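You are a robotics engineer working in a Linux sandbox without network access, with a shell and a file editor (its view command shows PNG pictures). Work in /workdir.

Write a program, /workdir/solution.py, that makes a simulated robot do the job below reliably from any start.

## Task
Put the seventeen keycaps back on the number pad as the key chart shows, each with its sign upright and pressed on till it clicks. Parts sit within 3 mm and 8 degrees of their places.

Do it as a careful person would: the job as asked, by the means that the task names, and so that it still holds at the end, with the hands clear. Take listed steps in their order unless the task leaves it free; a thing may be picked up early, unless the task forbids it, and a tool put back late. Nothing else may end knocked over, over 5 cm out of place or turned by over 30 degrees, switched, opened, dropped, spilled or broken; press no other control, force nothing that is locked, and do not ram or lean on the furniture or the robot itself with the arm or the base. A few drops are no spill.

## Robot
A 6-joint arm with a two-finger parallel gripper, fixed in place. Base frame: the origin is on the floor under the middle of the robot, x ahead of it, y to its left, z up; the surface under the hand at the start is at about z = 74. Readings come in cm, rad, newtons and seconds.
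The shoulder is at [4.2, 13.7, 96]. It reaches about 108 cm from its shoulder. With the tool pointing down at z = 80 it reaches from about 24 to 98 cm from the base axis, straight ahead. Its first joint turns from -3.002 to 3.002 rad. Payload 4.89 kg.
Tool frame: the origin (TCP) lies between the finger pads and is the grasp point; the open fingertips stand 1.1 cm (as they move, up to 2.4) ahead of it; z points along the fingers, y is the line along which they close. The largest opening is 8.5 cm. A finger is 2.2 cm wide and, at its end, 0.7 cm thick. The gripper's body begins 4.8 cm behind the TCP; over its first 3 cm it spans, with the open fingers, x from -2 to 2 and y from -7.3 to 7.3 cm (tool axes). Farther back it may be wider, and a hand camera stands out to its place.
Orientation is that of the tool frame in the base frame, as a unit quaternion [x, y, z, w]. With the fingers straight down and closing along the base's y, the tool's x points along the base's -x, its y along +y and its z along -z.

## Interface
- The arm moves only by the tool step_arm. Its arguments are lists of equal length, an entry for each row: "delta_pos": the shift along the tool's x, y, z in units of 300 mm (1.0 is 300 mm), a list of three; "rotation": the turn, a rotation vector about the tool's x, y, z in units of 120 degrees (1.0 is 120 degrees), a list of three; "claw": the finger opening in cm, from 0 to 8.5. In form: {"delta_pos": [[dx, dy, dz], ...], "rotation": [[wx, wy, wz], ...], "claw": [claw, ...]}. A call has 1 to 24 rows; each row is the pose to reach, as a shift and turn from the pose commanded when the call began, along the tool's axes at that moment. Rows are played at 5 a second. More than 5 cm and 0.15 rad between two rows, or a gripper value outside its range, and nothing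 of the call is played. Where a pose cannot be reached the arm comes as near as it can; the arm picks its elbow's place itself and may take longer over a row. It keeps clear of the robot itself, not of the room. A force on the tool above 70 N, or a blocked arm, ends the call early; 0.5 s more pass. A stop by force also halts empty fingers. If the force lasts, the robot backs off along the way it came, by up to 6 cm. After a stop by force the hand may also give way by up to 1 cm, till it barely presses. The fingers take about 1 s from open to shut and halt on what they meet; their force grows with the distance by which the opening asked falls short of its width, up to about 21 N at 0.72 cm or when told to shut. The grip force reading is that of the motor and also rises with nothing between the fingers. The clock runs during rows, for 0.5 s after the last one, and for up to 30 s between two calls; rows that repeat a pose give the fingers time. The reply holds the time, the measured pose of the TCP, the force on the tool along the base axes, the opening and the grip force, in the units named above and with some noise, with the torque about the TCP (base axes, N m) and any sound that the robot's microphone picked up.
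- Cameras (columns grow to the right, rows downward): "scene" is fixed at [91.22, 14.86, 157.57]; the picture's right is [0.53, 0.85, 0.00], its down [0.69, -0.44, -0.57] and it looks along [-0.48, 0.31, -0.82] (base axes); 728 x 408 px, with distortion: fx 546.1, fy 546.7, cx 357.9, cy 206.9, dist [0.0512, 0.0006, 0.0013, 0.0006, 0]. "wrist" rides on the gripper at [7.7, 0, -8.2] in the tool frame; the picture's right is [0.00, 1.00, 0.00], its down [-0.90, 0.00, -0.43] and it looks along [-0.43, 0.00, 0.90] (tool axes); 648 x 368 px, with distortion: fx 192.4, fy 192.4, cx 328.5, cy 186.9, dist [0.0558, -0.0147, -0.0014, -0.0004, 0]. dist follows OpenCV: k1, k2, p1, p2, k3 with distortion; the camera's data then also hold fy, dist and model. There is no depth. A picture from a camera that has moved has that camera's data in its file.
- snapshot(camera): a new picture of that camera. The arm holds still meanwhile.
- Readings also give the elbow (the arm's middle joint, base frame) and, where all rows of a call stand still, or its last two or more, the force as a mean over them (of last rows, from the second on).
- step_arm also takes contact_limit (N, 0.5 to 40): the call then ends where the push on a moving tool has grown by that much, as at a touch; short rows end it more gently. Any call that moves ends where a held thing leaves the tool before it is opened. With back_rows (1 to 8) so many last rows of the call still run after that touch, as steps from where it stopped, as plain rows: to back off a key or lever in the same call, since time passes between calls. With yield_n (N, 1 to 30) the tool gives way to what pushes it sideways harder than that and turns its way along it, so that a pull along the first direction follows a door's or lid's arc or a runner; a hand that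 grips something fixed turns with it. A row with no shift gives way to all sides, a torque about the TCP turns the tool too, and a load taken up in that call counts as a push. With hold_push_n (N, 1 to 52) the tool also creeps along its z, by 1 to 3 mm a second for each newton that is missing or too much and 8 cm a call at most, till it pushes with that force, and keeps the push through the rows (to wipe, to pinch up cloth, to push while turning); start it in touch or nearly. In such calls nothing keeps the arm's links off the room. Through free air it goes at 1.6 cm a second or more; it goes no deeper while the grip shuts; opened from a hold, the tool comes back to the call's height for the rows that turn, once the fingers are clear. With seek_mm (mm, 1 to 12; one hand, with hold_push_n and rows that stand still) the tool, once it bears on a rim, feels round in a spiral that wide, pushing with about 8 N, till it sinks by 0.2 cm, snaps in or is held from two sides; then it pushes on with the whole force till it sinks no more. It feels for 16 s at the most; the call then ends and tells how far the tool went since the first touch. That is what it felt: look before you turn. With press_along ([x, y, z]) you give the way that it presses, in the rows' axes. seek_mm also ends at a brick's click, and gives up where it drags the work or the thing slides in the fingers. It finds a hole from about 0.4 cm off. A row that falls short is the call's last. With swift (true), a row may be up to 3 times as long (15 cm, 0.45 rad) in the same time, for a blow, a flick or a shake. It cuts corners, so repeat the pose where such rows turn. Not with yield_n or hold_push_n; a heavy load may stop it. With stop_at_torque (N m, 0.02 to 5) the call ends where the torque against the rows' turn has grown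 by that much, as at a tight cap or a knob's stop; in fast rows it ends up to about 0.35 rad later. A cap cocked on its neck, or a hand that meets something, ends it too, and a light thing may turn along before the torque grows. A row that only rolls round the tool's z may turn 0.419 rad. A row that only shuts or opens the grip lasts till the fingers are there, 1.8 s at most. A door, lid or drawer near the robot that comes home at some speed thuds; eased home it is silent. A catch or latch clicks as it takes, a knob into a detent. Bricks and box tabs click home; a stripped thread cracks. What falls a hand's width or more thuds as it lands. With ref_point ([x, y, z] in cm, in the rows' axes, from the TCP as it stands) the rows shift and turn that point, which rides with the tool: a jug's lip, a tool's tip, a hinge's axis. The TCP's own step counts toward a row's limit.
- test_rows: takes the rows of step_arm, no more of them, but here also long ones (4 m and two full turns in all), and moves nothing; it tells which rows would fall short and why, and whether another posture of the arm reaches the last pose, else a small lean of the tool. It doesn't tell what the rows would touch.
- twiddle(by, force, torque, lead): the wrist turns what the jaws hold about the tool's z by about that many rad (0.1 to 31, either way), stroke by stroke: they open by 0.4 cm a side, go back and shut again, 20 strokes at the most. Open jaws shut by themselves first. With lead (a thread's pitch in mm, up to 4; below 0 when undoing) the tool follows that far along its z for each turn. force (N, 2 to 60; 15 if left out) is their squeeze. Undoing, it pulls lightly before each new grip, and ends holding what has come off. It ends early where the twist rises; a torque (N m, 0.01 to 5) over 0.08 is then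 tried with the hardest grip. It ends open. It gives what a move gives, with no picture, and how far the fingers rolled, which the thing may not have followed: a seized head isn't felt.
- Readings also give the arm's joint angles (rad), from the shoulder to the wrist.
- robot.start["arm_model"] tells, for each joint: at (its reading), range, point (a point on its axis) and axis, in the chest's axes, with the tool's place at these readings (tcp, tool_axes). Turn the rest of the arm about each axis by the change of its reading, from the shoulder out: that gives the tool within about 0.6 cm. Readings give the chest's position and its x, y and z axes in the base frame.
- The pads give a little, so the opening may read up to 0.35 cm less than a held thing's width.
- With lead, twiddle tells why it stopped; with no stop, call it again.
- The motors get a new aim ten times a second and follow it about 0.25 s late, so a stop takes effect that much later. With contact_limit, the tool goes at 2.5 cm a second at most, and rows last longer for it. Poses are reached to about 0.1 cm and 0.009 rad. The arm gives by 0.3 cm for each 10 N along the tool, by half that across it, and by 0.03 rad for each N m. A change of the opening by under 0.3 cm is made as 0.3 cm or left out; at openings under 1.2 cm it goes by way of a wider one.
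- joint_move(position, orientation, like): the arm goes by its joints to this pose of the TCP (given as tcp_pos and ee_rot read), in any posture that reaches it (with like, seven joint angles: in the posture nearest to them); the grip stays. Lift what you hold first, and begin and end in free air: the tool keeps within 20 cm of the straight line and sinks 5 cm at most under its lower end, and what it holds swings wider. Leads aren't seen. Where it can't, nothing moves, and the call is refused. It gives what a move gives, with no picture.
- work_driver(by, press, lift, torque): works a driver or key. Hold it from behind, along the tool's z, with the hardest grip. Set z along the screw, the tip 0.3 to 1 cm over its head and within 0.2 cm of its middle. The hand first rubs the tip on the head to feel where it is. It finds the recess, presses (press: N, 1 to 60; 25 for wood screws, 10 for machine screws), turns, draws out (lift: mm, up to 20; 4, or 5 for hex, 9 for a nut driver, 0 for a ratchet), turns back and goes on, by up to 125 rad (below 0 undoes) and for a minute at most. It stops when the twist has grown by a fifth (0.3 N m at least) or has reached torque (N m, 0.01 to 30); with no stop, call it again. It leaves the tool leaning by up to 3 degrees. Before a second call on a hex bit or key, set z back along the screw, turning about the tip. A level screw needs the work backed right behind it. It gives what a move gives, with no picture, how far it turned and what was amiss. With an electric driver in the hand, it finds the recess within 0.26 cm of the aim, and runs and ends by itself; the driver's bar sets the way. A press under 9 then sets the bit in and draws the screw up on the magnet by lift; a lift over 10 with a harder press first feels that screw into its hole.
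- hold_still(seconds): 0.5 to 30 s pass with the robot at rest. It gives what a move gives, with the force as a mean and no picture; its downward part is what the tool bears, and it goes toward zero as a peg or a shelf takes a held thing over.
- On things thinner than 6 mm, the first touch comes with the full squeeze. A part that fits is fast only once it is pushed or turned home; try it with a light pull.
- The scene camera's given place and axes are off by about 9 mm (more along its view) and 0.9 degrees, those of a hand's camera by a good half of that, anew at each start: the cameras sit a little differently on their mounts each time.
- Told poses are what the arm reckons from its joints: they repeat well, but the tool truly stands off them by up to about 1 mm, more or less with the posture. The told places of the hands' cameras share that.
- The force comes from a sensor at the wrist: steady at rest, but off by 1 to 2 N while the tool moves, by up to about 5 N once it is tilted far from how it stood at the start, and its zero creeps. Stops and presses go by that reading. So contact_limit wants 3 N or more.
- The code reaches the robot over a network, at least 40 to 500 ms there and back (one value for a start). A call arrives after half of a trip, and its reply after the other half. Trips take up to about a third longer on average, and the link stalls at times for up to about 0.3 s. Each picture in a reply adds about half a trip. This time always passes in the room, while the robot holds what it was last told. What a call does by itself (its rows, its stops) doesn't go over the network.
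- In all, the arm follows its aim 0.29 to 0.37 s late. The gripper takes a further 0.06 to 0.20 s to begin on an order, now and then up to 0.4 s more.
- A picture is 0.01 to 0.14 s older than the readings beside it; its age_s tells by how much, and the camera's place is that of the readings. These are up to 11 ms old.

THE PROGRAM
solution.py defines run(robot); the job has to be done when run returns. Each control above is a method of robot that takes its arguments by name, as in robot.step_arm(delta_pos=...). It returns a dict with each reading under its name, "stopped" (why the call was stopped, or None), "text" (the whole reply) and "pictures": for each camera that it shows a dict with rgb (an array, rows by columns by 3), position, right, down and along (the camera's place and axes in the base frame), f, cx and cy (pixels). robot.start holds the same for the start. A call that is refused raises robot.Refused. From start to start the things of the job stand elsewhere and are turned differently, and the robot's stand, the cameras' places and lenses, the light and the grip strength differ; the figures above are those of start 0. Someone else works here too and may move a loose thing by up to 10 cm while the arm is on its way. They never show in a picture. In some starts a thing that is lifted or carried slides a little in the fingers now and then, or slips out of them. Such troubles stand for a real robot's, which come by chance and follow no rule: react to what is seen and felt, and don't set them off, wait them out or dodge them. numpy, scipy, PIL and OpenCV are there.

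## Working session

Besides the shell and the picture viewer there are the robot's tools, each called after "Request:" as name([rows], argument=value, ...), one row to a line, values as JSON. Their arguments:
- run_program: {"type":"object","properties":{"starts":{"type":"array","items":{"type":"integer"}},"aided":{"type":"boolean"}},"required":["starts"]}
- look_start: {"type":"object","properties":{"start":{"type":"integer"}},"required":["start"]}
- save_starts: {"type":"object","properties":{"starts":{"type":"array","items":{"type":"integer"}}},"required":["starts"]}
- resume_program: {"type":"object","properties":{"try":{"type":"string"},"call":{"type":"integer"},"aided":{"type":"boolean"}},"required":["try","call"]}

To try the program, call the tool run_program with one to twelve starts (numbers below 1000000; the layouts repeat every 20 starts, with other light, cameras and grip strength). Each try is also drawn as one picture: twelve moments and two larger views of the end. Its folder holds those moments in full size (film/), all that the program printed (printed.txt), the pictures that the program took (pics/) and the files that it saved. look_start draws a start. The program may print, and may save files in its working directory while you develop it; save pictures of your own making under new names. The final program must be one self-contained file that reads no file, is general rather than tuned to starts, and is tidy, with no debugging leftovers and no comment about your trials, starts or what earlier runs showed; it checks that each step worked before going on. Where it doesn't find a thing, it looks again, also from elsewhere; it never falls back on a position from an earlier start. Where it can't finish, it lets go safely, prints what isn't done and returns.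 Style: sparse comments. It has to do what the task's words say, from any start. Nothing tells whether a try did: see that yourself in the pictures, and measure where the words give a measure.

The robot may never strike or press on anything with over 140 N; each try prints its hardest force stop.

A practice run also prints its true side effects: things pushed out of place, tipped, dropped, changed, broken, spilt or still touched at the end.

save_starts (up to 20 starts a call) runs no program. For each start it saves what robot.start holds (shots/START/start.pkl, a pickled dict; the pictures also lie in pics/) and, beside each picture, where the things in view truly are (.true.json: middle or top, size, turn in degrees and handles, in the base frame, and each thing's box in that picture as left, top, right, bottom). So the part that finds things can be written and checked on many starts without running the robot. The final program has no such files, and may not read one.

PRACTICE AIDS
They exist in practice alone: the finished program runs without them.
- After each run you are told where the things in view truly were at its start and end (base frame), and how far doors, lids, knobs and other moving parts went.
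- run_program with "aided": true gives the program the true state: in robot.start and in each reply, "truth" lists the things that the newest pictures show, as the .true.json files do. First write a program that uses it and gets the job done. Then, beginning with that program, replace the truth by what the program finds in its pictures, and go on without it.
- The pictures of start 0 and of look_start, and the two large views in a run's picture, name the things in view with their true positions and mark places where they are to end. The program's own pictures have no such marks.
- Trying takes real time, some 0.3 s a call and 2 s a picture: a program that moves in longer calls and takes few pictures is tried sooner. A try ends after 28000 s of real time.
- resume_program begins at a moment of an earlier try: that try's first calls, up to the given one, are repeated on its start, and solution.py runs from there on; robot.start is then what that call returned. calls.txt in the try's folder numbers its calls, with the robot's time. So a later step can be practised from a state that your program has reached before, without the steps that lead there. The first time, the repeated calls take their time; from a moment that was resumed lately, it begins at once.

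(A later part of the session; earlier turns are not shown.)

View /workdir/v/a.png

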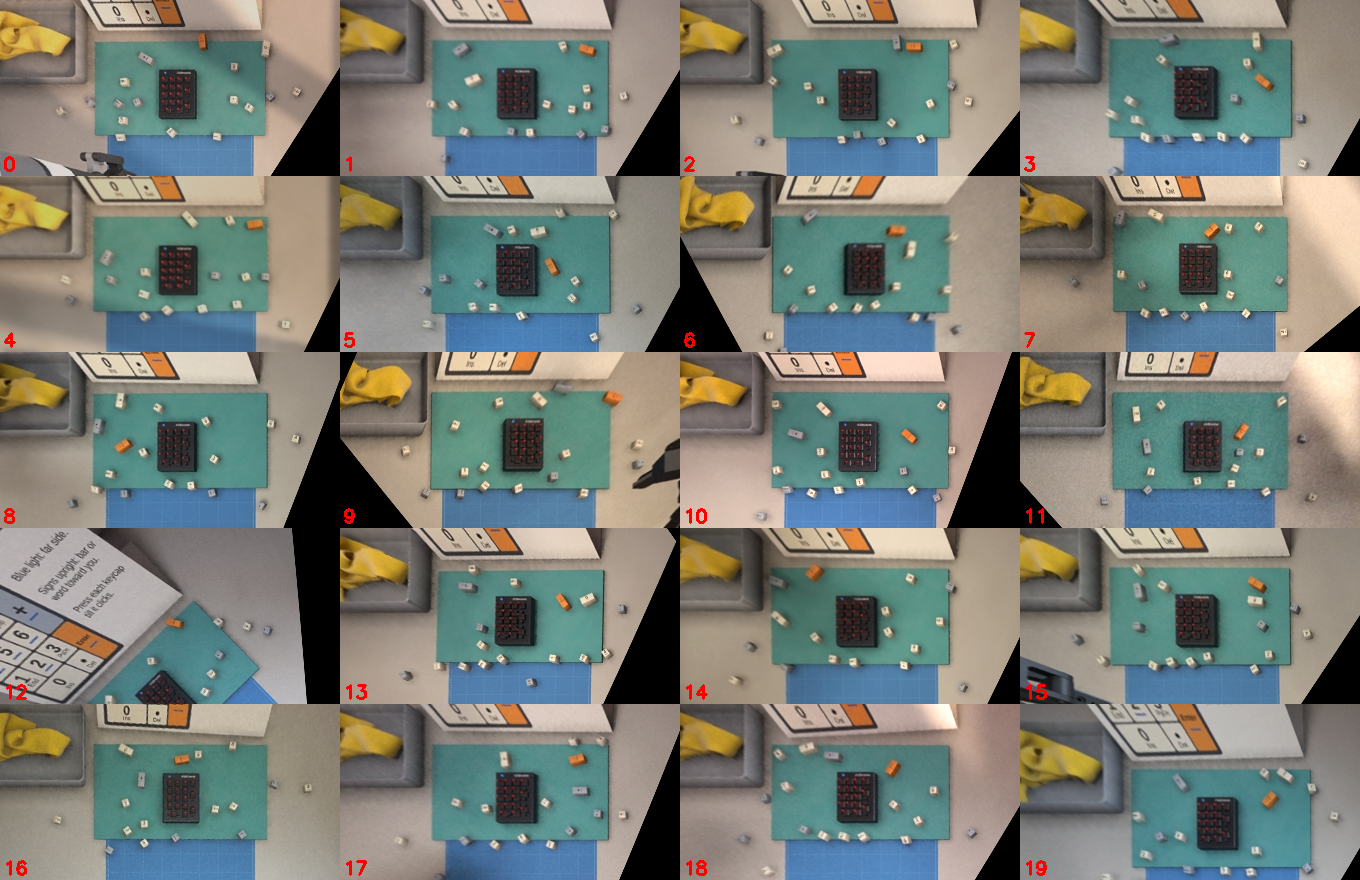

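```bash
cd /workdir; python3 -c "
import pickle, json, numpy as np
for s in range(20):
    d=pickle.load(open(f'shots/{s}/start.pkl','rb')); m=d['arm_model']
    t=json.load(open(f'shots/{s}/pics/000_scene.true.json'))['things']
    r=[(round(float(np.hypot(a['centre'][0]-m['point'][0][0],a['centre'][1]-m['point'][0][1])),1),a['name'][:-7],a['tilt']) for a in t]
    print(s,m['point'][0],np.round(m['at'],2),[x for x in sorted(r) if x[0]>89])
"
mkdir -p src; cat > src/a_head.py <<'EOF'
"""Puts the seventeen keycaps back on the number pad. Lengths are in cm, angles in rad."""
import base64
import math

import cv2
import numpy as np
from scipy.optimize import least_squares
from scipy.spatial.transform import Rotation

UP = np.array([0.0, 0.0, 1.0])
TABLE_Z = 74.0


def turn(rotvec):
    return cv2.Rodrigues(np.asarray(rotvec, float))[0]


def rotvec_of(R):
    return Rotation.from_matrix(R).as_rotvec()


def spin(angle):
    return turn(UP * angle)


def heading(angle):
    return np.array([math.cos(angle), math.sin(angle), 0.0])


def wrap(angle):
    return (angle + math.pi) % (2 * math.pi) - math.pi


def at_height(p, z):
    return np.array([p[0], p[1], z])


def flat_distance(a, b):
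    return math.hypot(a[0] - b[0], a[1] - b[1])


def tilt_of(axis):
    """The rotation vector that takes the vertical to this axis."""
    c = np.cross(UP, axis)
    return c * math.atan2(np.linalg.norm(c), axis[2]) / max(np.linalg.norm(c), 1e-12)


def hand(yaw, lean=0.0):
    """Fingers down, the camera facing along yaw; a positive lean points the fingers ahead."""
    return spin(yaw) @ turn([0, -lean, 0]) @ np.diag([-1.0, 1.0, -1.0])


def tilt_and_yaw(R):
    tilt = tilt_of(-R[:, 2])
    x = turn(-tilt) @ R[:, 0]
    return tilt, math.atan2(-x[1], -x[0])

EOF
cat > src/b_arm.py <<'EOF'

class Arm:
    """Moves the tool to poses in the base frame and knows what the joints allow."""

    def __init__(self, robot):
        self.robot = robot
        self.reading = robot.start
        self.claw = min(8.5, robot.start["grip_width"])
        self.heard = ""
        model = robot.start["arm_model"]
        self.used = [i for i, axis in enumerate(model["axis"]) if any(axis)]
        chest, axes = np.array(robot.start["chest position"]), np.array(robot.start["chest axes"])
        self.q0 = np.array(model["at"])[self.used]
        self.limits = np.array(model["range"])[self.used]
        self.points = np.array(model["point"])[self.used] @ axes + chest
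        self.axes = np.array(model["axis"])[self.used] @ axes
        self.p0 = np.array(model["tcp"]) @ axes + chest
        self.R0 = (np.array(model["tool_axes"]) @ axes).T

    @property
    def p(self):
        return np.array(self.reading["tcp_pos"], float)

    @property
    def R(self):
        return Rotation.from_quat(self.reading["ee_rot"]).as_matrix()

    @property
    def q(self):
        return np.array(self.reading["joint angles"])[self.used]

    @property
    def width(self):
        return self.reading["grip_width"]

    def bearing(self, p):
        return math.atan2(p[1] - self.points[0][1], p[0] - self.points[0][0])

    def forward(self, q):
        R, t, points, axes = np.eye(3), np.zeros(3), [], []
        for point, axis, angle in zip(self.points, self.axes, q - self.q0):
            points.append(R @ point + t)
            axes.append(R @ axis)
            step = turn(axis * angle)
            R, t = R @ step, t + R @ (point - step @ point)
        p = R @ self.p0 + t
        return p, R @ self.R0, np.vstack([np.cross(axes, p - np.array(points)).T, 30 * np.array(axes).T])

    def solve(self, p, R):
        """The joint angles for a pose, or None where it is not comfortably in reach."""
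        q = self.q0.copy()
        q[0] += wrap(self.bearing(p) - self.bearing(self.p0))
        q[5] += q[0] - self.q0[0] - tilt_and_yaw(R)[1] + tilt_and_yaw(self.R0)[1]
        for _ in range(25):
            now_p, now_R, J = self.forward(q)
            error = np.r_[p - now_p, 30 * rotvec_of(R @ now_R.T)]
            if np.linalg.norm(error) < 0.03:
                q[5] = wrap(q[5])
                margin = np.array([0.08, 0.08, 0.3, 0.08, 0.08, 0.08])
                inside = (q > self.limits[:, 0] + margin) & (q < self.limits[:, 1] - margin)
                return q if inside.all() and abs(math.sin(q[4])) > 0.3 else None
            step = J.T @ np.linalg.solve(J @ J.T + 0.5 * np.eye(6), error)
            q += step * min(1.0, 0.4 / np.abs(step).max())
        return None

    def play(self, poses, **options):
        """Plays (position, orientation) rows; True if all of them ran."""
        p, R = self.p, self.R
        self.reading = self.robot.step_arm(
            delta_pos=[(R.T @ (to_p - p) / 30).tolist() for to_p, _ in poses],
            rotation=[(rotvec_of(R.T @ to_R) / math.radians(120)).tolist() for _, to_R in poses],
            claw=[float(self.claw)] * len(poses), **options)
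        self.heard += " ".join(line for line in self.reading["text"].splitlines() if line.startswith("heard"))
        return not self.reading["stopped"]

    def move(self, p, R=None, claw=None, pace=4.0, rest=1, **options):
        """A straight move that turns the wrist the way round that its range allows."""
        R = self.R if R is None else R
        self.claw = self.claw if claw is None else claw
        p0, (tilt0, yaw0), (tilt1, yaw1) = self.p, tilt_and_yaw(self.R), tilt_and_yaw(R)
        swing = wrap(yaw1 - yaw0)
        q = self.solve(p, R) if abs(swing) > 0.05 else None
        if q is not None:
            change = q - self.q
            swing += 2 * math.pi * round((change[0] - change[5] - swing) / (2 * math.pi))
        angle = abs(swing) + np.linalg.norm(tilt1 - tilt0)
        count = max(1, math.ceil(np.linalg.norm(p - p0) / pace), math.ceil(angle / 0.125))
        shares = [(i + 1) / count for i in range(count)] + [1.0] * rest
        poses = [(p0 + s * (p - p0), turn(tilt0 + s * (tilt1 - tilt0)) @ hand(yaw0 + s * swing)) for s in shares]
        calls = math.ceil(len(poses) / (24 if angle < 2.4 else 18))
        size = math.ceil(len(poses) / calls)
        return all(self.play(poses[i:i + size], **options) for i in range(0, len(poses), size))

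    def settle(self, p, R, tolerance=0.03):
        """Trims away what a move has left of its error."""
        for _ in range(3):
            if np.linalg.norm(self.p - p) < tolerance and np.linalg.norm(rotvec_of(self.R.T @ R)) < 0.008:
                break
            if not self.move(p, R):
                return False
        return True

    def grip(self, claw):
        self.claw = claw
        return self.play([(self.p, self.R)] * 4)

EOF
cat src/a_head.py src/b_arm.py > solution.py; cat >> solution.py <<'EOF'
import pickle
def run(robot):
    a=Arm(robot); log=[]
    T={t['name']:t for t in robot.start['truth']}
    def snap(tag):
        r=robot.snapshot(camera='wrist'); log.append(dict(tag=tag,pic=r['pictures']['wrist'],reading={k:v for k,v in a.reading.items() if k not in('text','truth')},truth=r['truth']))
    P=np.array([t['centre'] for t in T.values()])
    CFG={0:(50,53.3,90),2:(48.6,55.5,90),8:(46.5,57.6,90),11:(36.2,-69.2,-90),4:(39.3,57.2,90),6:(45.1,-69,-90),13:(61.5,57.5,90),15:(75.5,-19.3,0),17:(56.3,58.6,90),19:(44,59,90),1:(43.5,58.5,90),10:(57.3,62.5,90)}
    cx,cy,far=min(CFG.values(),key=lambda c:0) if 0 else CFG[{(56,20):0,(53,17):2,(15,53):8,(11,-61):11,(53,18):4,(-5,-56):6,(56,18):13,(34,-37):15,(45,34):17,(56,7):19,(17,44):1,(43,23):10}[(round(a.p[0]),round(a.p[1]))]]
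    far=math.radians(far); ey=heading(far); ex=heading(far-math.pi/2); C=np.array([cx,cy,0])-2.6*ey
    def go(p,R,tag,**k):
        if a.solve(p,R) is None: print('no reach',tag); return False
        ok=a.move(p,R,**k)
        if not ok: print(tag,a.reading['stopped'])
        snap(tag); return True
    go(at_height(C-4*ey,100),hand(far),'high')
    go(at_height(C-2*ey,92),hand(far,0.45),'chart')
    for dy,off,z in ((0,2,82),(0,5,86),(1.4,3,82),(2.8,2,82),(-1.4,3,82),(-0.7,4,84)):
        go(at_height(C+off*heading(far+dy),z),hand(far+dy),'cal')
    for j,y in enumerate((10,-4,-16)):
        for x in (-24,0,24)[::1 if j%2 else -1]:
            if j!=1 or x: go(at_height(C+x*ex+y*ey,86),hand(far),'survey')
    for t in sorted(T.values(),key=lambda t:np.array(t['centre'])@ex):
        c=np.array(t['centre'])
        if a.solve(at_height(c,81),hand(far)) is None: continue
        near=(c-C)@ey>6
        go(at_height(c+(0 if near else 5)*ey-4*ex,80.5),hand(far),'look '+t['name'],claw=8.5)
        go(at_height(c+(0 if near else 1)*ey+4*ex,80.5),hand(far),'look '+t['name'])
    pickle.dump(log,open('log.pkl','wb'))
    print('done',len(log))
EOF
```

```text
0 [6.0, 0.0, 0.0] [0.13 0.1  0.   1.72 1.83 1.57 0.13] [(90.7, 'four', 0), (91.5, 'zero', 26)]
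1 [6.0, 0.0, 0.0] [ 1.03 -0.11  0.    1.87  1.76  1.57  1.03] []
2 [6.0, 0.0, 0.0] [0.09 0.05 0.   1.9  1.95 1.57 0.09] [(92.8, 'one', 0)]
3 [6.0, 0.0, 0.0] [0.44 0.11 0.   1.87 1.97 1.57 0.44] [(94.3, 'zero', 0)]
4 [6.0, 0.0, 0.0] [ 0.09 -0.    0.    1.74  1.74  1.57  0.09] []
5 [6.0, 0.0, 0.0] [0.88 0.09 0.   1.73 1.83 1.57 0.88] []
6 [6.0, 0.0, 0.0] [-2.    0.15  0.    1.57  1.72  1.57 -1.99] [(95.2, 'plus', 0)]
7 [6.0, 0.0, 0.0] [0.93 0.17 0.   1.74 1.91 1.57 0.93] []
8 [6.0, 0.0, 0.0] [1.14 0.12 0.   1.82 1.94 1.57 1.14] [(89.9, 'four', 0)]
9 [6.0, 0.0, 0.0] [ 0.89 -0.07  0.    2.04  1.97  1.57  0.89] [(90.3, 'enter', 0)]
10 [6.0, 0.0, 0.0] [ 0.24 -0.17  0.    1.88  1.71  1.57  0.24] [(94.2, 'four', 0), (99.9, 'eight', 0)]
11 [6.0, 0.0, 0.0] [-1.7   0.3   0.    1.58  1.88  1.57 -1.7 ] []
12 [6.0, 0.0, 0.0] [ 1.73 -0.06  0.    1.76  1.7   1.57  1.73] [(89.8, 'plus', 0), (92.0, 'enter', 0)]
13 [6.0, 0.0, 0.0] [0.08 0.06 0.   1.67 1.73 1.57 0.08] [(90.4, 'enter', 0), (91.3, 'four', 0), (95.6, 'zero', 0), (100.8, 'star', 0)]
14 [6.0, 0.0, 0.0] [0.97 0.27 0.   1.47 1.74 1.57 0.97] []
15 [6.0, 0.0, 0.0] [-1.21 -0.1   0.    1.81  1.71  1.57 -1.21] []
16 [6.0, 0.0, 0.0] [1.55 0.25 0.   1.42 1.67 1.57 1.55] [(93.9, 'eight', 0), (94.1, 'star', 0), (99.6, 'four', 0)]
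17 [6.0, 0.0, 0.0] [0.45 0.08 0.   1.9  1.98 1.57 0.45] [(91.4, 'four', 0), (91.8, 'enter', 0), (94.5, 'eight', 30), (99.3, 'nine', 19)]
18 [6.0, 0.0, 0.0] [ 0.69 -0.11  0.    1.94  1.83  1.57  0.69] [(89.2, 'four', 0), (90.4, 'star', 0)]
19 [6.0, 0.0, 0.0] [-0.14  0.05  0.    1.91  1.95  1.57 -0.14] []
```

Request:
run_program(starts=[0,2,11,8], aided=true)

```text
start 0: the program ran to its end; ended at 96 s after 90 calls; force stops 0; side effects: none; picture: runs/008_start0/film.png
truly, at the start (base frame, cm): lock keycap middle [34.7, 49.0, 75.1], turned -37.0 degrees; slash keycap middle [27.2, 49.6, 74.9], turned 119.0 degrees; star keycap middle [73.4, 51.0, 74.6], turned -139.0 degrees; minus keycap middle [39.6, 49.4, 75.1], turned 114.0 degrees; seven keycap middle [19.4, 47.3, 74.6], turned 26.0 degrees; eight keycap middle [64.4, 58.3, 75.1], turned 178.0 degrees; nine keycap middle [36.2, 54.6, 75.1], turned 94.0 degrees; four keycap middle [80.2, 52.1, 74.6], turned -118.0 degrees; five keycap middle [35.8, 44.8, 75.1], turned -2.0 degrees; six keycap middle [68.1, 48.0, 75.1], turned -33.0 degrees; one keycap middle [59.9, 40.8, 74.9], turned 77.0 degrees; two keycap middle [48.3, 41.8, 75.1], turned -47.0 degrees; three keycap middle [35.0, 40.6, 74.9], turned -89.0 degrees; plus keycap middle [41.8, 60.5, 75.1], turned 59.0 degrees; enter keycap middle [56.2, 64.8, 75.1], turned -174.0 degrees; zero keycap middle [72.3, 63.0, 75.0], turned 84.0 degrees
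truly, at the end (base frame, cm): lock keycap middle [34.7, 49.0, 75.1], turned -37.0 degrees; slash keycap middle [27.2, 49.6, 74.9], turned 119.0 degrees; star keycap middle [73.4, 51.0, 74.6], turned -139.0 degrees; seven keycap middle [19.4, 47.3, 74.6], turned 26.0 degrees; eight keycap middle [64.4, 58.3, 75.1], turned 178.0 degrees; nine keycap middle [36.2, 54.6, 75.1], turned 94.0 degrees; four keycap middle [80.2, 52.1, 74.6], turned -118.0 degrees; six keycap middle [68.1, 48.0, 75.1], turned -33.0 degrees; one keycap middle [59.9, 40.8, 74.9], turned 77.0 degrees; plus keycap middle [41.8, 60.5, 75.1], turned 59.0 degrees; enter keycap middle [56.2, 64.8, 75.1], turned -174.0 degrees; zero keycap middle [72.3, 63.0, 75.0], turned 84.0 degrees; dot keycap middle [64.2, 50.0, 75.1], turned -5.0 degrees; teal kit board middle [50.0, 53.3, 74.2], turned 0.0 degrees; number pad middle [50.0, 51.3, 75.9], turned 0.0 degrees; key chart middle [50.0, 77.8, 87.3], turned 0.0 degrees
no reach survey
no reach look four keycap
done 44

start 2: the program ran to its end; ended at 110 s after 92 calls; force stops 0; side effects: none; picture: runs/008_start2/film.png
truly, at the start (base frame, cm): lock keycap middle [49.7, 41.6, 75.1], turned 95.0 degrees; slash keycap middle [24.7, 40.3, 74.6], turned -23.0 degrees; star keycap middle [72.8, 53.8, 74.9], turned -112.0 degrees; minus keycap middle [55.6, 40.1, 74.8], turned -70.0 degrees; seven keycap middle [19.0, 45.5, 74.6], turned 11.0 degrees; eight keycap middle [29.1, 54.7, 75.1], turned -131.0 degrees; nine keycap middle [37.7, 53.4, 75.1], turned -84.0 degrees; four keycap middle [77.0, 49.9, 74.6], turned 76.0 degrees; five keycap middle [58.2, 44.5, 75.1], turned -132.0 degrees; six keycap middle [65.3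, 40.7, 74.9], turned -162.0 degrees; one keycap middle [73.4, 63.8, 74.6], turned -68.0 degrees; two keycap middle [40.8, 50.0, 75.1], turned 2.0 degrees; three keycap middle [45.7, 40.6, 74.9], turned 94.0 degrees; plus keycap middle [59.6, 64.1, 75.1], turned -175.0 degrees; enter keycap middle [63.8, 63.0, 75.1], turned -91.0 degrees; zero keycap middle [29.6, 62.2, 75.1], turned -157.0 degrees
truly, at the end (base frame, cm): slash keycap middle [24.7, 40.3, 74.6], turned -23.0 degrees; star keycap middle [72.8, 53.8, 74.9], turned -112.0 degrees; seven keycap middle [19.0, 45.5, 74.6], turned 11.0 degrees; eight keycap middle [29.1, 54.7, 75.1], turned -131.0 degrees; nine keycap middle [37.7, 53.4, 75.1], turned -84.0 degrees; four keycap middle [77.0, 49.9, 74.6], turned 76.0 degrees; five keycap middle [58.2, 44.5, 75.1], turned -132.0 degrees; six keycap middle [65.3, 40.7, 74.9], turned -162.0 degrees; one keycap middle [73.4, 63.8, 74.6], turned -68.0 degrees; two keycap middle [40.8, 50.0, 75.1], turned 2.0 degrees; zero keycap middle [29.6, 62.2, 75.1], turned -157.0 degrees; dot keycap middle [67.7, 49.2, 75.1], turned 25.0 degrees; number pad middle [50.0, 51.3, 75.9], turned 0.0 degrees; teal kit board middle [50.0, 53.3, 74.2], turned 0.0 degrees; key chart middle [58.3, 77.9, 87.3], turned 0.0 degrees
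no reach survey
done 45

start 11: the program ran to its end; ended at 101 s after 95 calls; force stops 0; side effects: none; picture: runs/008_start11/film.png
truly, at the start (base frame, cm): lock keycap middle [48.6, -55.8, 75.0], turned 40.0 degrees; slash keycap middle [59.2, -53.2, 74.6], turned -88.0 degrees; star keycap middle [9.5, -68.8, 74.6], turned -103.0 degrees; minus keycap middle [25.8, -65.0, 75.1], turned 174.0 degrees; seven keycap middle [59.1, -45.9, 74.6], turned 151.0 degrees; eight keycap middle [15.4, -77.6, 75.1], turned -54.0 degrees; nine keycap middle [45.3, -76.5, 75.1], turned -139.0 degrees; four keycap middle [7.3, -54.1, 74.6], turned -19.0 degrees; five keycap middle [36.3, -57.9, 75.1], turned 10.0 degrees; six keycap middle [27.9, -57.2, 75.1], turned -89.0 degrees; one keycap middle [27.0, -61.0, 75.1], turned -114.0 degrees; two keycap middle [19.1, -55.4, 74.9], turned 128.0 degrees; three keycap middle [47.8, -60.2, 75.1], turned -11.0 degrees; plus keycap middle [48.8, -66.4, 75.1], turned -171.0 degrees; enter keycap middle [25.3, -70.1, 75.1], turned 145.0 degrees; zero keycap middle [51.4, -74.2, 75.1], turned 96.0 degrees
truly, at the end (base frame, cm): lock keycap middle [48.6, -55.8, 75.0], turned 40.0 degrees; slash keycap middle [59.2, -53.2, 74.6], turned -88.0 degrees; star keycap middle [9.5, -68.8, 74.6], turned -103.0 degrees; minus keycap middle [25.8, -65.0, 75.1], turned 174.0 degrees; seven keycap middle [59.1, -45.9, 74.6], turned 151.0 degrees; eight keycap middle [15.4, -77.6, 75.1], turned -54.0 degrees; nine keycap middle [45.3, -76.5, 75.1], turned -139.0 degrees; four keycap middle [7.3, -54.1, 74.6], turned -19.0 degrees; five keycap middle [36.3, -57.9, 75.1], turned 10.0 degrees; six keycap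 middle [27.9, -57.2, 75.1], turned -89.0 degrees; one keycap middle [27.0, -61.0, 75.1], turned -114.0 degrees; two keycap middle [19.1, -55.4, 74.9], turned 128.0 degrees; three keycap middle [47.8, -60.2, 75.1], turned -11.0 degrees; plus keycap middle [48.8, -66.4, 75.1], turned -171.0 degrees; enter keycap middle [25.3, -70.1, 75.1], turned 145.0 degrees; zero keycap middle [51.4, -74.2, 75.1], turned 96.0 degrees
no reach survey
done 47

start 8: the program ran to its end; ended at 126 s after 94 calls; force stops 0; side effects: none; picture: runs/008_start8/film.png
truly, at the start (base frame, cm): lock keycap middle [31.5, 44.8, 74.6], turned -86.0 degrees; slash keycap middle [17.9, 42.4, 74.6], turned 17.0 degrees; star keycap middle [65.7, 41.9, 74.6], turned 146.0 degrees; minus keycap middle [53.5, 44.9, 74.6], turned 105.0 degrees; seven keycap middle [24.6, 46.0, 75.0], turned -16.0 degrees; eight keycap middle [52.2, 62.7, 75.1], turned -153.0 degrees; nine keycap middle [40.2, 66.1, 75.1], turned 60.0 degrees; four keycap middle [74.4, 58.4, 74.6], turned -15.0 degrees; five keycap middle [28.2, 49.6, 75.1], turned 75.0 degrees; six keycap middle [68.2, 62.2, 74.6], turned 169.0 degrees; one keycap middle [54.3, 53.2, 75.1], turned -33.0 degrees; two keycap middle [43.0, 47.1, 75.1], turned -29.0 degrees; three keycap middle [36.6, 55.0, 75.1], turned 27.0 degrees; plus keycap middle [25.1, 61.6, 75.1], turned -13.0 degrees; enter keycap middle [31.4, 56.7, 75.1], turned -56.0 degrees; zero keycap middle [30.8, 68.0, 75.1], turned -100.0 degrees
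truly, at the end (base frame, cm): star keycap middle [65.7, 41.9, 74.6], turned 146.0 degrees; minus keycap middle [53.5, 44.9, 74.6], turned 105.0 degrees; eight keycap middle [52.2, 62.7, 75.1], turned -153.0 degrees; nine keycap middle [40.2, 66.1, 75.1], turned 60.0 degrees; four keycap middle [74.4, 58.4, 74.6], turned -15.0 degrees; six keycap middle [68.2, 62.2, 74.6], turned 169.0 degrees; one keycap middle [54.3, 53.2, 75.1], turned -33.0 degrees; two keycap middle [43.0, 47.1, 75.1], turned -29.0 degrees; plus keycap middle [25.1, 61.6, 75.1], turned -13.0 degrees; zero keycap middle [30.8, 68.0, 75.1], turned -100.0 degrees; dot keycap middle [48.6, 46.7, 75.1], turned 7.0 degrees; teal kit board middle [45.0, 58.3, 74.2], turned 0.0 degrees; number pad middle [45.0, 56.3, 75.9], turned 0.0 degrees; key chart middle [44.1, 82.4, 87.3], turned -1.0 degrees
no reach survey
no reach look four keycap
done 46
```

```bash
cd /workdir; ls runs
```

```text
002_start0
003_start0
004_start0
005_start0
006_start0
007_start0
008_start0
008_start11
008_start2
008_start8
```

```bash
cd /workdir; cat > dev/show.py <<'EOF'
import pickle, numpy as np, cv2
from scipy.spatial.transform import Rotation as Rot
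np.set_printoptions(precision=2,suppress=True,linewidth=170)
rows=[]
for s in (0,2,11,8):
    L=pickle.load(open(f'runs/008_start{s}/log.pkl','rb'))
    E=np.array([np.array(e['pic']['position'])-e['reading']['tcp_pos']-Rot.from_quat(e['reading']['ee_rot']).apply([7.7,0,-8.2]) for e in L])
    print(s,'cam-tcp offset',E.mean(0),E.std(0),np.abs(E-E.mean(0)).max(0))
    if s==0: print(E[:14].T)
    rows.append(np.hstack([L[i]['pic']['rgb'][...,::-1] for i in (1,9,22)]))
cv2.imwrite('v/a.png',np.vstack(rows))
EOF
python3 dev/show.py
```

```text
0 cam-tcp offset [-0.04 -0.09 -0.  ] [0.02 0.02 0.02] [0.05 0.05 0.07]
[[-0.04 -0.02 -0.04 -0.01 -0.05 -0.03 -0.04 -0.07 -0.07 -0.03 -0.08 -0.02 -0.06 -0.03]
 [-0.08 -0.05 -0.09 -0.08 -0.09 -0.11 -0.1  -0.12 -0.1  -0.09 -0.04 -0.08 -0.1  -0.11]
 [-0.02 -0.   -0.   -0.01  0.01 -0.01 -0.    0.01 -0.02  0.    0.02  0.01  0.02  0.02]]
2 cam-tcp offset [-0.11 -0.02  0.  ] [0.02 0.02 0.02] [0.04 0.05 0.05]
11 cam-tcp offset [-0.02  0.12  0.  ] [0.02 0.03 0.02] [0.04 0.09 0.06]
8 cam-tcp offset [-0.08  0.11  0.  ] [0.02 0.02 0.02] [0.05 0.04 0.07]
```

View /workdir/v/a.png

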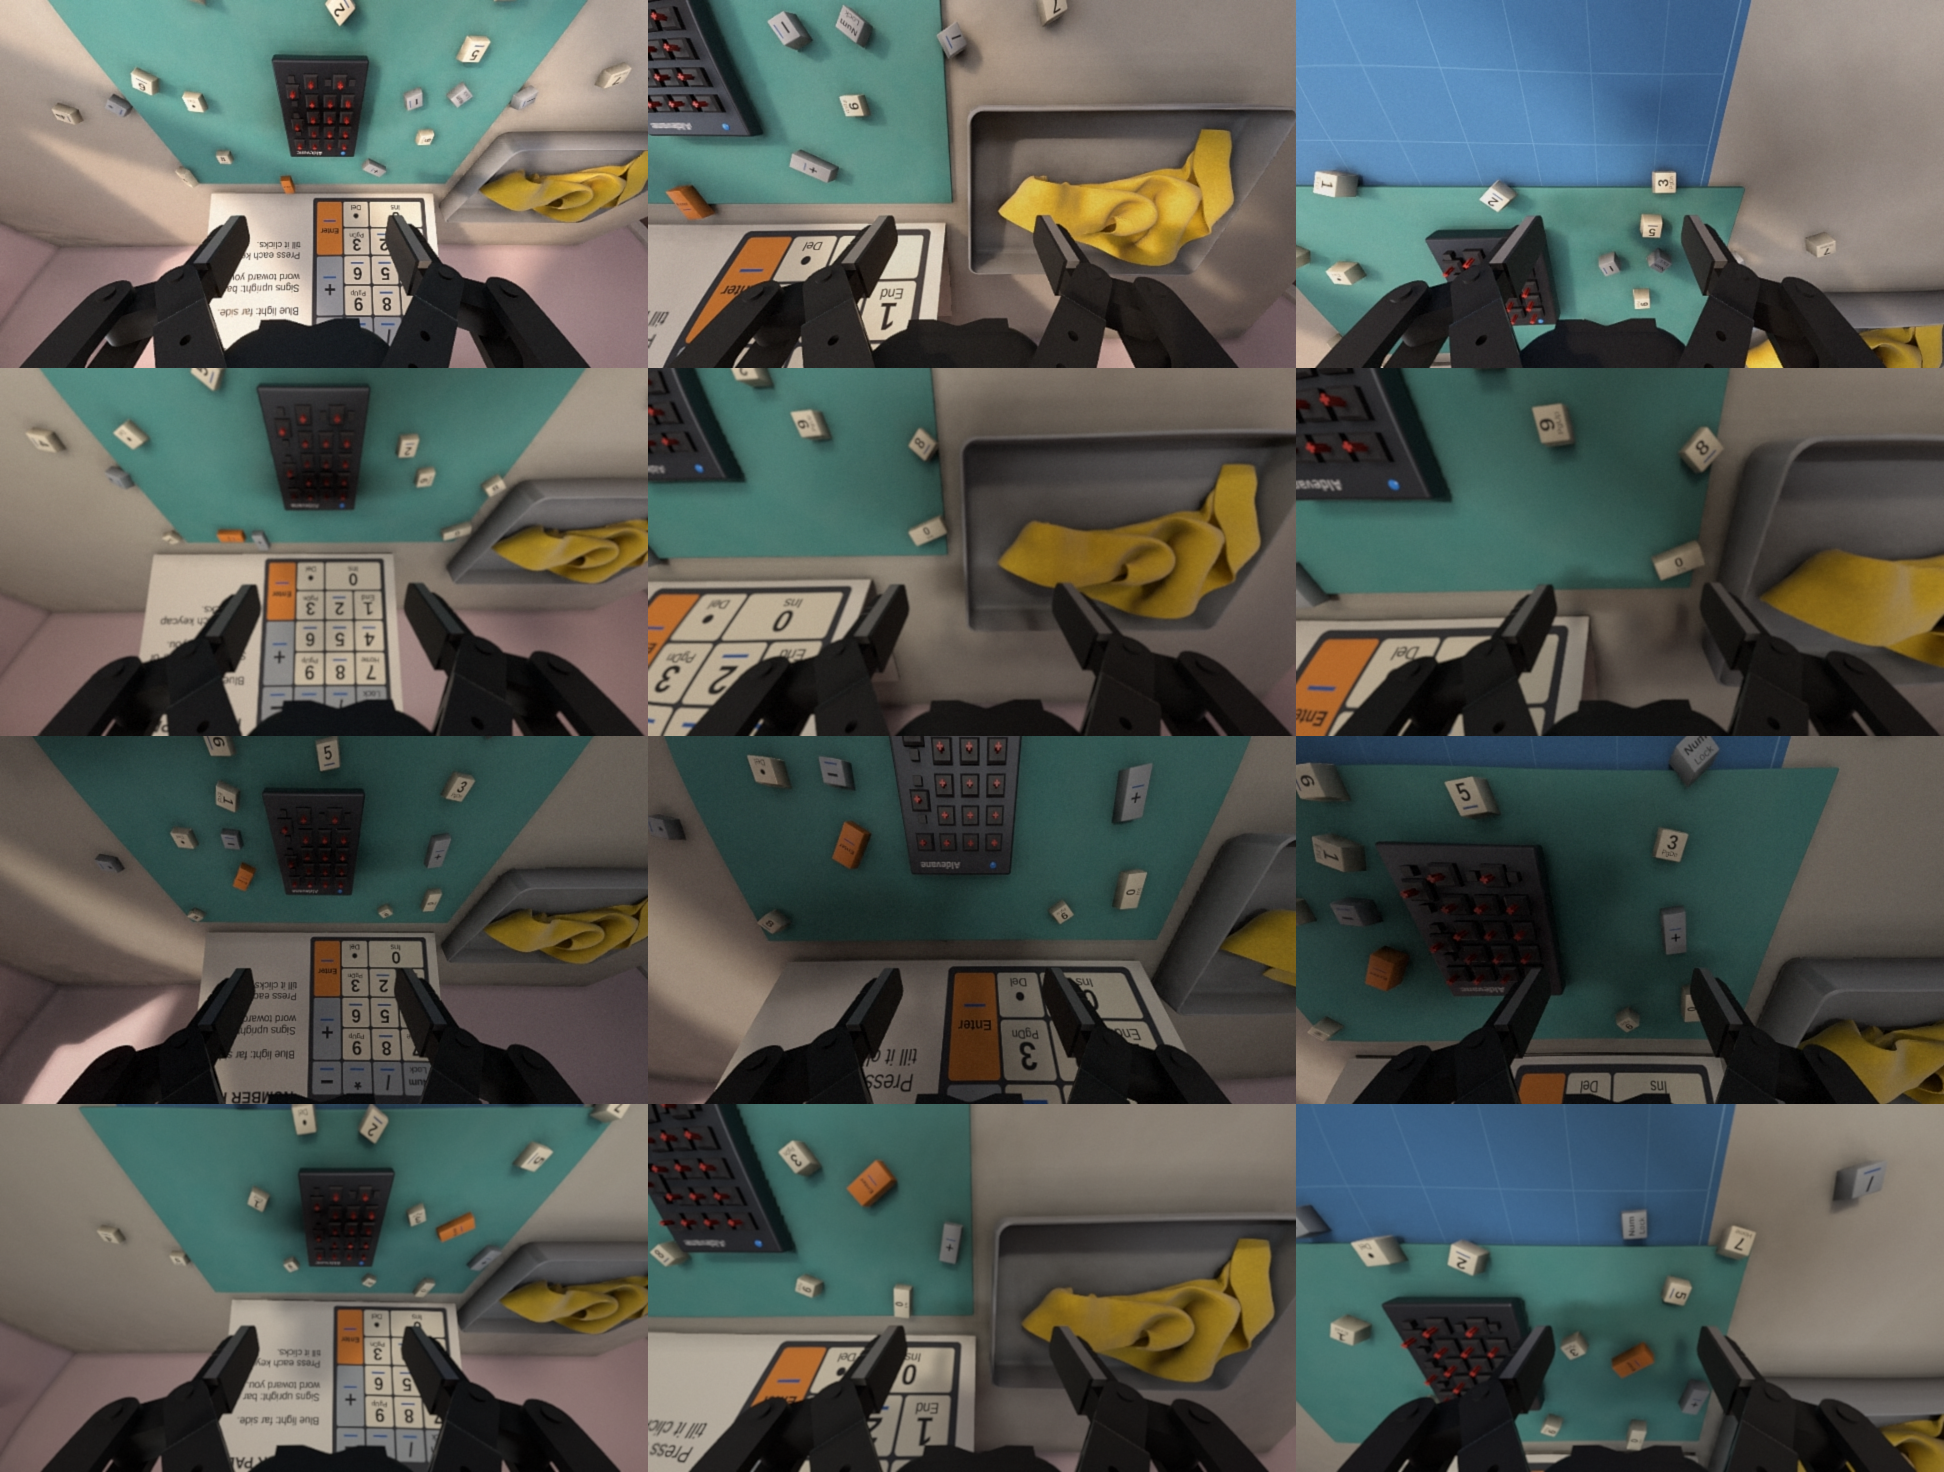

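```bash
cd /workdir; cat > src/c_view.py <<'EOF'

class View:
    """A picture with its camera. mount is the camera's offset and turn from its told pose."""

    def __init__(self, picture, mount=None, bias=0.0):
        self.rgb = np.asarray(picture["rgb"], np.float32)
        self.grey = self.rgb @ np.float32([0.6, 0.4, 0.0])
        self.K = np.array([[picture["f"], 0, picture["cx"]], [0, picture.get("fy", picture["f"]), picture["cy"]], [0, 0, 1]])
        self.dist = np.array(picture.get("dist", np.zeros(5)), float)
        self.told_p = np.array(picture["position"], float) - bias
        u, _, vt = np.linalg.svd(np.array([picture["right"], picture["down"], picture["along"]], float).T)
        self.told_R = u @ vt
        self.clear = np.ones(self.grey.shape, np.uint8)
        self.remount(np.zeros(6) if mount is None else mount)

    def remount(self, mount):
        self.p = self.told_p + self.told_R @ mount[:3]
        self.R = self.told_R @ turn(mount[3:])

    def project(self, points):
        c = (np.asarray(points, float) - self.p) @ self.R
        depth = np.maximum(c[..., 2], 1e-3)
        x, y = c[..., 0] / depth, c[..., 1] / depth
        k1, k2, p1, p2, k3 = self.dist[:5]
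        r2 = np.minimum(x * x + y * y, 3.6)
        radial = 1 + r2 * (k1 + r2 * (k2 + r2 * k3))
        x, y = (x * radial + 2 * p1 * x * y + p2 * (r2 + 2 * x * x),
                y * radial + 2 * p2 * x * y + p1 * (r2 + 2 * y * y))
        return np.stack([self.K[0, 0] * x + self.K[0, 2], self.K[1, 1] * y + self.K[1, 2]], -1)

    def rays(self, pixels):
        xy = cv2.undistortPoints(np.asarray(pixels, float).reshape(-1, 1, 2), self.K, self.dist).reshape(-1, 2)
        return np.c_[xy, np.ones(len(xy))] @ self.R.T

    def on_level(self, pixels, z):
        rays = self.rays(pixels)
        return self.p + rays * ((z - self.p[2]) / np.minimum(rays[:, 2], -1e-3))[:, None]

    def sample(self, image, points):
        """The image's values where a grid of points appears."""
        uv = np.clip(self.project(points), -9, 9999).astype(np.float32)
        return cv2.remap(image, uv[..., 0], uv[..., 1], cv2.INTER_LINEAR)

    def sees(self, points):
        u, v = np.moveaxis(np.rint(np.clip(self.project(points), -9, 9999)).astype(int), -1, 0)
        rows, columns = self.clear.shape
        inside = (u > 1) & (u < columns - 2) & (v > 1) & (v < rows - 2)
        return inside & (self.clear[np.clip(v, 0, rows - 1), np.clip(u, 0, columns - 1)] > 0)

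    def hide(self, corners):
        """Marks the outline of a convex body as not to be looked at."""
        pixels = np.rint(np.clip(self.project(corners), -3000, 3000)).astype(np.int32)
        cv2.fillConvexPoly(self.clear, cv2.convexHull(pixels), 0)


def box(x, y, z):
    return np.array([[i, j, k] for i in x for j in y for k in z], float)


def level_grid(middle, reach, step, z):
    steps = np.arange(-reach, reach + step / 2, step)
    x, y = np.meshgrid(middle[0] + steps, middle[1] + steps)
    return np.stack([x, y, np.full(x.shape, z)], -1)


def blur(image, sigma):
    return cv2.GaussianBlur(image, (0, 0), sigma)


def peaks(score, radius, least):
    """Rows and columns of the local maxima, the highest first."""
    top = cv2.dilate(score, cv2.getStructuringElement(cv2.MORPH_ELLIPSE, (2 * radius + 1,) * 2))
    rows, columns = np.nonzero((score >= top) & (score > least))
    order = np.argsort(-score[rows, columns])
    return list(zip(rows[order], columns[order]))

EOF
cat > src/d_pad.py <<'EOF'

PITCH = 1.905
# Column and row of each key's middle on the chart, counted from its far left.
LAYOUT = {
    "Num Lock": (0, 0), "/": (1, 0), "*": (2, 0), "-": (3, 0),
    "7": (0, 1), "8": (1, 1), "9": (2, 1), "+": (3, 1.5),
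    "4": (0, 2), "5": (1, 2), "6": (2, 2),
    "1": (0, 3), "2": (1, 3), "3": (2, 3), "Enter": (3, 3.5),
    "0": (0.5, 4), ".": (2, 4),
}
KEYS = list(LAYOUT)
SPOTS = np.array([[(c - 1.5) * PITCH, (2 - r) * PITCH, 0.0] for c, r in LAYOUT.values()])


def red_spots(view, z):
    """Pixels of the small red things on a dark ground, as the switches' stems are."""
    red = view.rgb[..., 0] - view.rgb[..., 1:].max(-1)
    size = 0.2 * view.K[0, 0] / (view.p[2] - z)
    blob = blur(red, 0.6 * size) - blur(red, 2 * size)
    ground = blur(view.rgb[..., 1], 1.2 * size)
    reach = int(2 * size + 1.5)
    grid = np.mgrid[-reach:reach + 1, -reach:reach + 1][::-1].reshape(2, -1).T
    soft = blur(red, 0.25 * size)
    found = []
    for v, u in peaks(blob / (ground + 12) * view.clear, int(2.5 * size) + 1, 0.09)[:60]:
        patch = soft[max(v - reach, 0):v + reach + 1, max(u - reach, 0):u + reach + 1].ravel()
        if len(patch) == len(grid):
            floor = np.median(patch)
            weight = np.maximum(patch - floor - 0.35 * (patch.max() - floor), 0)
            found.append((u, v) + weight @ grid / max(weight.sum(), 1e-6))
    return np.array(found).reshape(-1, 2)


def fit_plane_motion(local, seen, weights=None):
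    """The shift and turn that lay local points on seen ones."""
    w = np.ones(len(local)) if weights is None else weights
    a, b = local - np.average(local, 0, w), seen - np.average(seen, 0, w)
    yaw = math.atan2(w @ (a[:, 0] * b[:, 1] - a[:, 1] * b[:, 0]), w @ (a[:, 0] * b[:, 0] + a[:, 1] * b[:, 1]))
    return np.average(seen - local @ spin(yaw).T, 0, w), yaw


def match_stems(points, spots=SPOTS, slack=0.35):
    """Lays the stems' pattern on points; gives the place, the turn and the matched pairs."""
    if len(points) < 2 or len(spots) < 2:
        return None
    z, pattern = points[:, 0] + 1j * points[:, 1], spots[:, 0] + 1j * spots[:, 1]
    steps, own_steps = z[None] - z[:, None], pattern[None] - pattern[:, None]
    best = None
    pairs = np.argwhere(np.triu((abs(own_steps) > 1) & (abs(own_steps) < (4.0 if len(spots) > 8 else 12))))
    for a, b in pairs[np.argsort(-abs(own_steps[tuple(pairs.T)]))][:24]:
        i, j = np.nonzero(abs(abs(steps) - abs(own_steps[a, b])) < slack)
        if len(i):
            turns = steps[i, j] / own_steps[a, b]
            laid = (z[i] + z[j])[:, None] / 2 + (pattern - (pattern[a] + pattern[b]) / 2) * (turns / abs(turns))[:, None]
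            gaps = abs(laid[..., None] - z)
            cost = np.minimum(gaps.min(-1), 2 * slack).sum(-1)
            if best is None or cost.min() < best[0]:
                best = cost.min(), gaps[cost.argmin()]
    if best is None:
        return None
    keys = np.nonzero(best[1].min(1) < 1.6 * slack)[0]
    seen = best[1].argmin(1)[keys]
    return (*fit_plane_motion(spots[keys], points[seen]), keys, seen)


def calibrate(sightings, middle, yaw):
    """Solves for the camera's mount and the pad's place from (view, keys, pixels)."""
    def residuals(x):
        stems = SPOTS @ spin(x[8]).T + [x[6], x[7], middle[2]]
        errors = []
        for view, keys, pixels in sightings:
            view.remount(x[:6])
            errors.append((view.project(stems[keys]) - pixels).ravel())
        return np.concatenate(errors + [x[:3] / 2])

    fit = least_squares(residuals, np.r_[np.zeros(6), middle[:2], yaw], loss="soft_l1", f_scale=0.4)
    error = np.median(np.abs(residuals(fit.x)))
    return fit.x[:6], at_height(fit.x[6:8], middle[2]), fit.x[8], error

EOF
cat > dev/lib.py <<'EOF'
import pickle, glob, json, time, sys
exec(''.join(open(f).read() for f in sorted(glob.glob('/workdir/src/[a-f]_*.py'))))
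np.set_printoptions(precision=3,suppress=True,linewidth=170)
def load(path,verbose=False):
    L=pickle.load(open(path,'rb'))
    E=np.array([np.array(e['pic']['position'])-e['reading']['tcp_pos']-Rotation.from_quat(e['reading']['ee_rot']).apply([7.7,0,-8.2]) for e in L]).mean(0)
    S=[]; T={}
    for e in L:
        e['view']=v=View(e['pic'],bias=E)
        for t in e['truth']: T[t['name']]=t
        if e['tag']=='cal':
            px=red_spots(v,77.1); m=match_stems(v.on_level(px,77.1))
            if verbose: print(len(px),m[0],m[1],len(m[2]))
            S.append((v,m[2],px[m[3]])); last=m
    mount,mid,yaw,err=calibrate(S,at_height(last[0],77.1),last[1])
    if verbose: print('mount',mount,'pad',mid,yaw,'err',err,'bias',E,T.get('number pad'))
    for e in L: e['view'].remount(mount)
    return L,T,E,mid,yaw,S
EOF
cat > dev/t1.py <<'EOF'
exec(open('/workdir/dev/lib.py').read())
rows=[]
for s in (0,2,11,8):
    t0=time.time(); L,T,E,mid,yaw,S=load(f'runs/008_start{s}/log.pkl',True); print(time.time()-t0)
    for v,k,px in S:
        r=v.project(SPOTS[k]@spin(yaw).T+mid)-px; print('   ',r.mean(0),r.std(0))
    row=[]
    for n in sorted(T):
        t=T[n]
        if 'keycap' not in n: continue
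        c=np.array(t['centre']); c[2]=t['foot_top_z'][0]+1.15 if not t['tilt'] else c[2]+.55
        g=level_grid((0,0),1.3,0.05,0)[::-1]@spin(math.radians(t['yaw'])).T+c
        e=max(L,key=lambda e:(e['view'].p[2]-c[2])/np.linalg.norm(e['view'].p-c)**2.5*e['view'].sees(c))
        im=e['view'].sample(e['view'].rgb,g); row.append(np.clip(im*230/im.max(),0,255))
    while len(row)<17: row.append(row[0]*0)
    rows.append(np.hstack(row))
cv2.imwrite('v/a.png',cv2.resize(np.vstack(rows)[...,::-1],None,fx=2,fy=2,interpolation=cv2.INTER_CUBIC).clip(0,255).astype(np.uint8))
EOF
python3 dev/t1.py
```

```text
57 [50.759 50.254 77.1  ] -0.0038791549142382486 17
60 [50.828 50.367 77.1  ] -0.005128640981859711 17
57 [50.681 51.428 77.1  ] -0.005133847762364134 17
57 [49.549 51.532 77.1  ] -0.007260197057467937 17
58 [49.69  50.007 77.1  ] -0.002628298841966909 17
57 [50.301 49.961 77.1  ] -0.0033586336567823782 17
mount [ 0.609  0.402 -0.288 -0.008  0.008  0.009] pad [50.042 50.815 77.1  ] -0.011672883424062383 err 0.1349262015123145 bias [-0.043 -0.093 -0.005] None
0.62416672706604
    [-0.073  0.101] [0.126 0.17 ]
    [ 0.047 -0.108] [0.085 0.109]
    [0.158 0.172] [0.114 0.215]
    [-0.005 -0.135] [0.174 0.315]
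    [ 0.028 -0.193] [0.151 0.191]
    [-0.168  0.173] [0.137 0.129]
57 [49.879 50.062 77.1  ] 0.00855169609660939 17
58 [49.96  50.007 77.1  ] 0.0075591656050323424 17
55 [50.684 50.444 77.1  ] 0.007061627264730217 17
56 [50.434 51.298 77.1  ] 0.007232877800727604 17
59 [49.398 50.762 77.1  ] 0.011148574160266184 17
58 [49.512 50.248 77.1  ] 0.009729867084651391 17
mount [-0.204  0.471  0.4   -0.008  0.001  0.018] pad [50.011 50.71  77.1  ] -0.008373818781260721 err 0.10391329118192516 bias [-0.112 -0.016  0.001] None
1.588564157485962
    [-0.038  0.014] [0.057 0.199]
    [-0.03  -0.096] [0.086 0.132]
    [-0.046  0.029] [0.138 0.105]
    [0.101 0.035] [0.103 0.22 ]
    [-0.072 -0.237] [0.097 0.184]
    [0.109 0.286] [0.089 0.1  ]
53 [ 34.793 -66.245  77.1  ] 3.1377104072439557 17
59 [ 34.769 -66.159  77.1  ] 3.1378050838767297 17
55 [ 35.41  -66.152  77.1  ] 3.1366010448196295 17
54 [ 35.452 -65.494  77.1  ] 3.137875345878432 17
57 [ 34.572 -65.594  77.1  ] 3.139326895287702 17
58 [ 34.584 -65.909  77.1  ] 3.1400479368166816 17
mount [ 0.3   -0.553  0.017 -0.011 -0.002  0.006] pad [ 35.07  -65.804  77.1  ] 3.1306621168687756 err 0.15081505297766284 bias [-0.018  0.116  0.002] None
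0.7029123306274414
    [-0.175 -0.028] [0.138 0.244]
    [-0.105 -0.081] [0.114 0.134]
    [0.065 0.239] [0.212 0.262]
    [0.032 0.063] [0.131 0.344]
    [ 0.177 -0.157] [0.324 0.369]
    [0.072 0.052] [0.207 0.185]
56 [44.903 55.507 77.1  ] -0.0028191558365056376 17
58 [44.904 55.512 77.1  ] -0.0013339401697074079 17
58 [45.239 55.658 77.1  ] -0.005867059878517255 17
58 [45.178 56.005 77.1  ] -0.0013010069259949406 17
57 [44.727 55.818 77.1  ] 0.00010073379637394904 17
58 [44.74  55.622 77.1  ] -0.0014622723690469997 17
mount [ 0.009  0.228  0.187 -0.    -0.007  0.004] pad [45.01  55.788 77.1  ] -0.008210302329431615 err 0.11418302472417807 bias [-0.083  0.105  0.002] None
0.6425509452819824
    [-0.008  0.17 ] [0.086 0.219]
    [-0.014 -0.14 ] [0.103 0.101]
    [ 0.075 -0.105] [0.113 0.221]
    [-0.081  0.057] [0.123 0.191]
    [ 0.107 -0.097] [0.129 0.162]
    [-0.076  0.153] [0.104 0.164]
```

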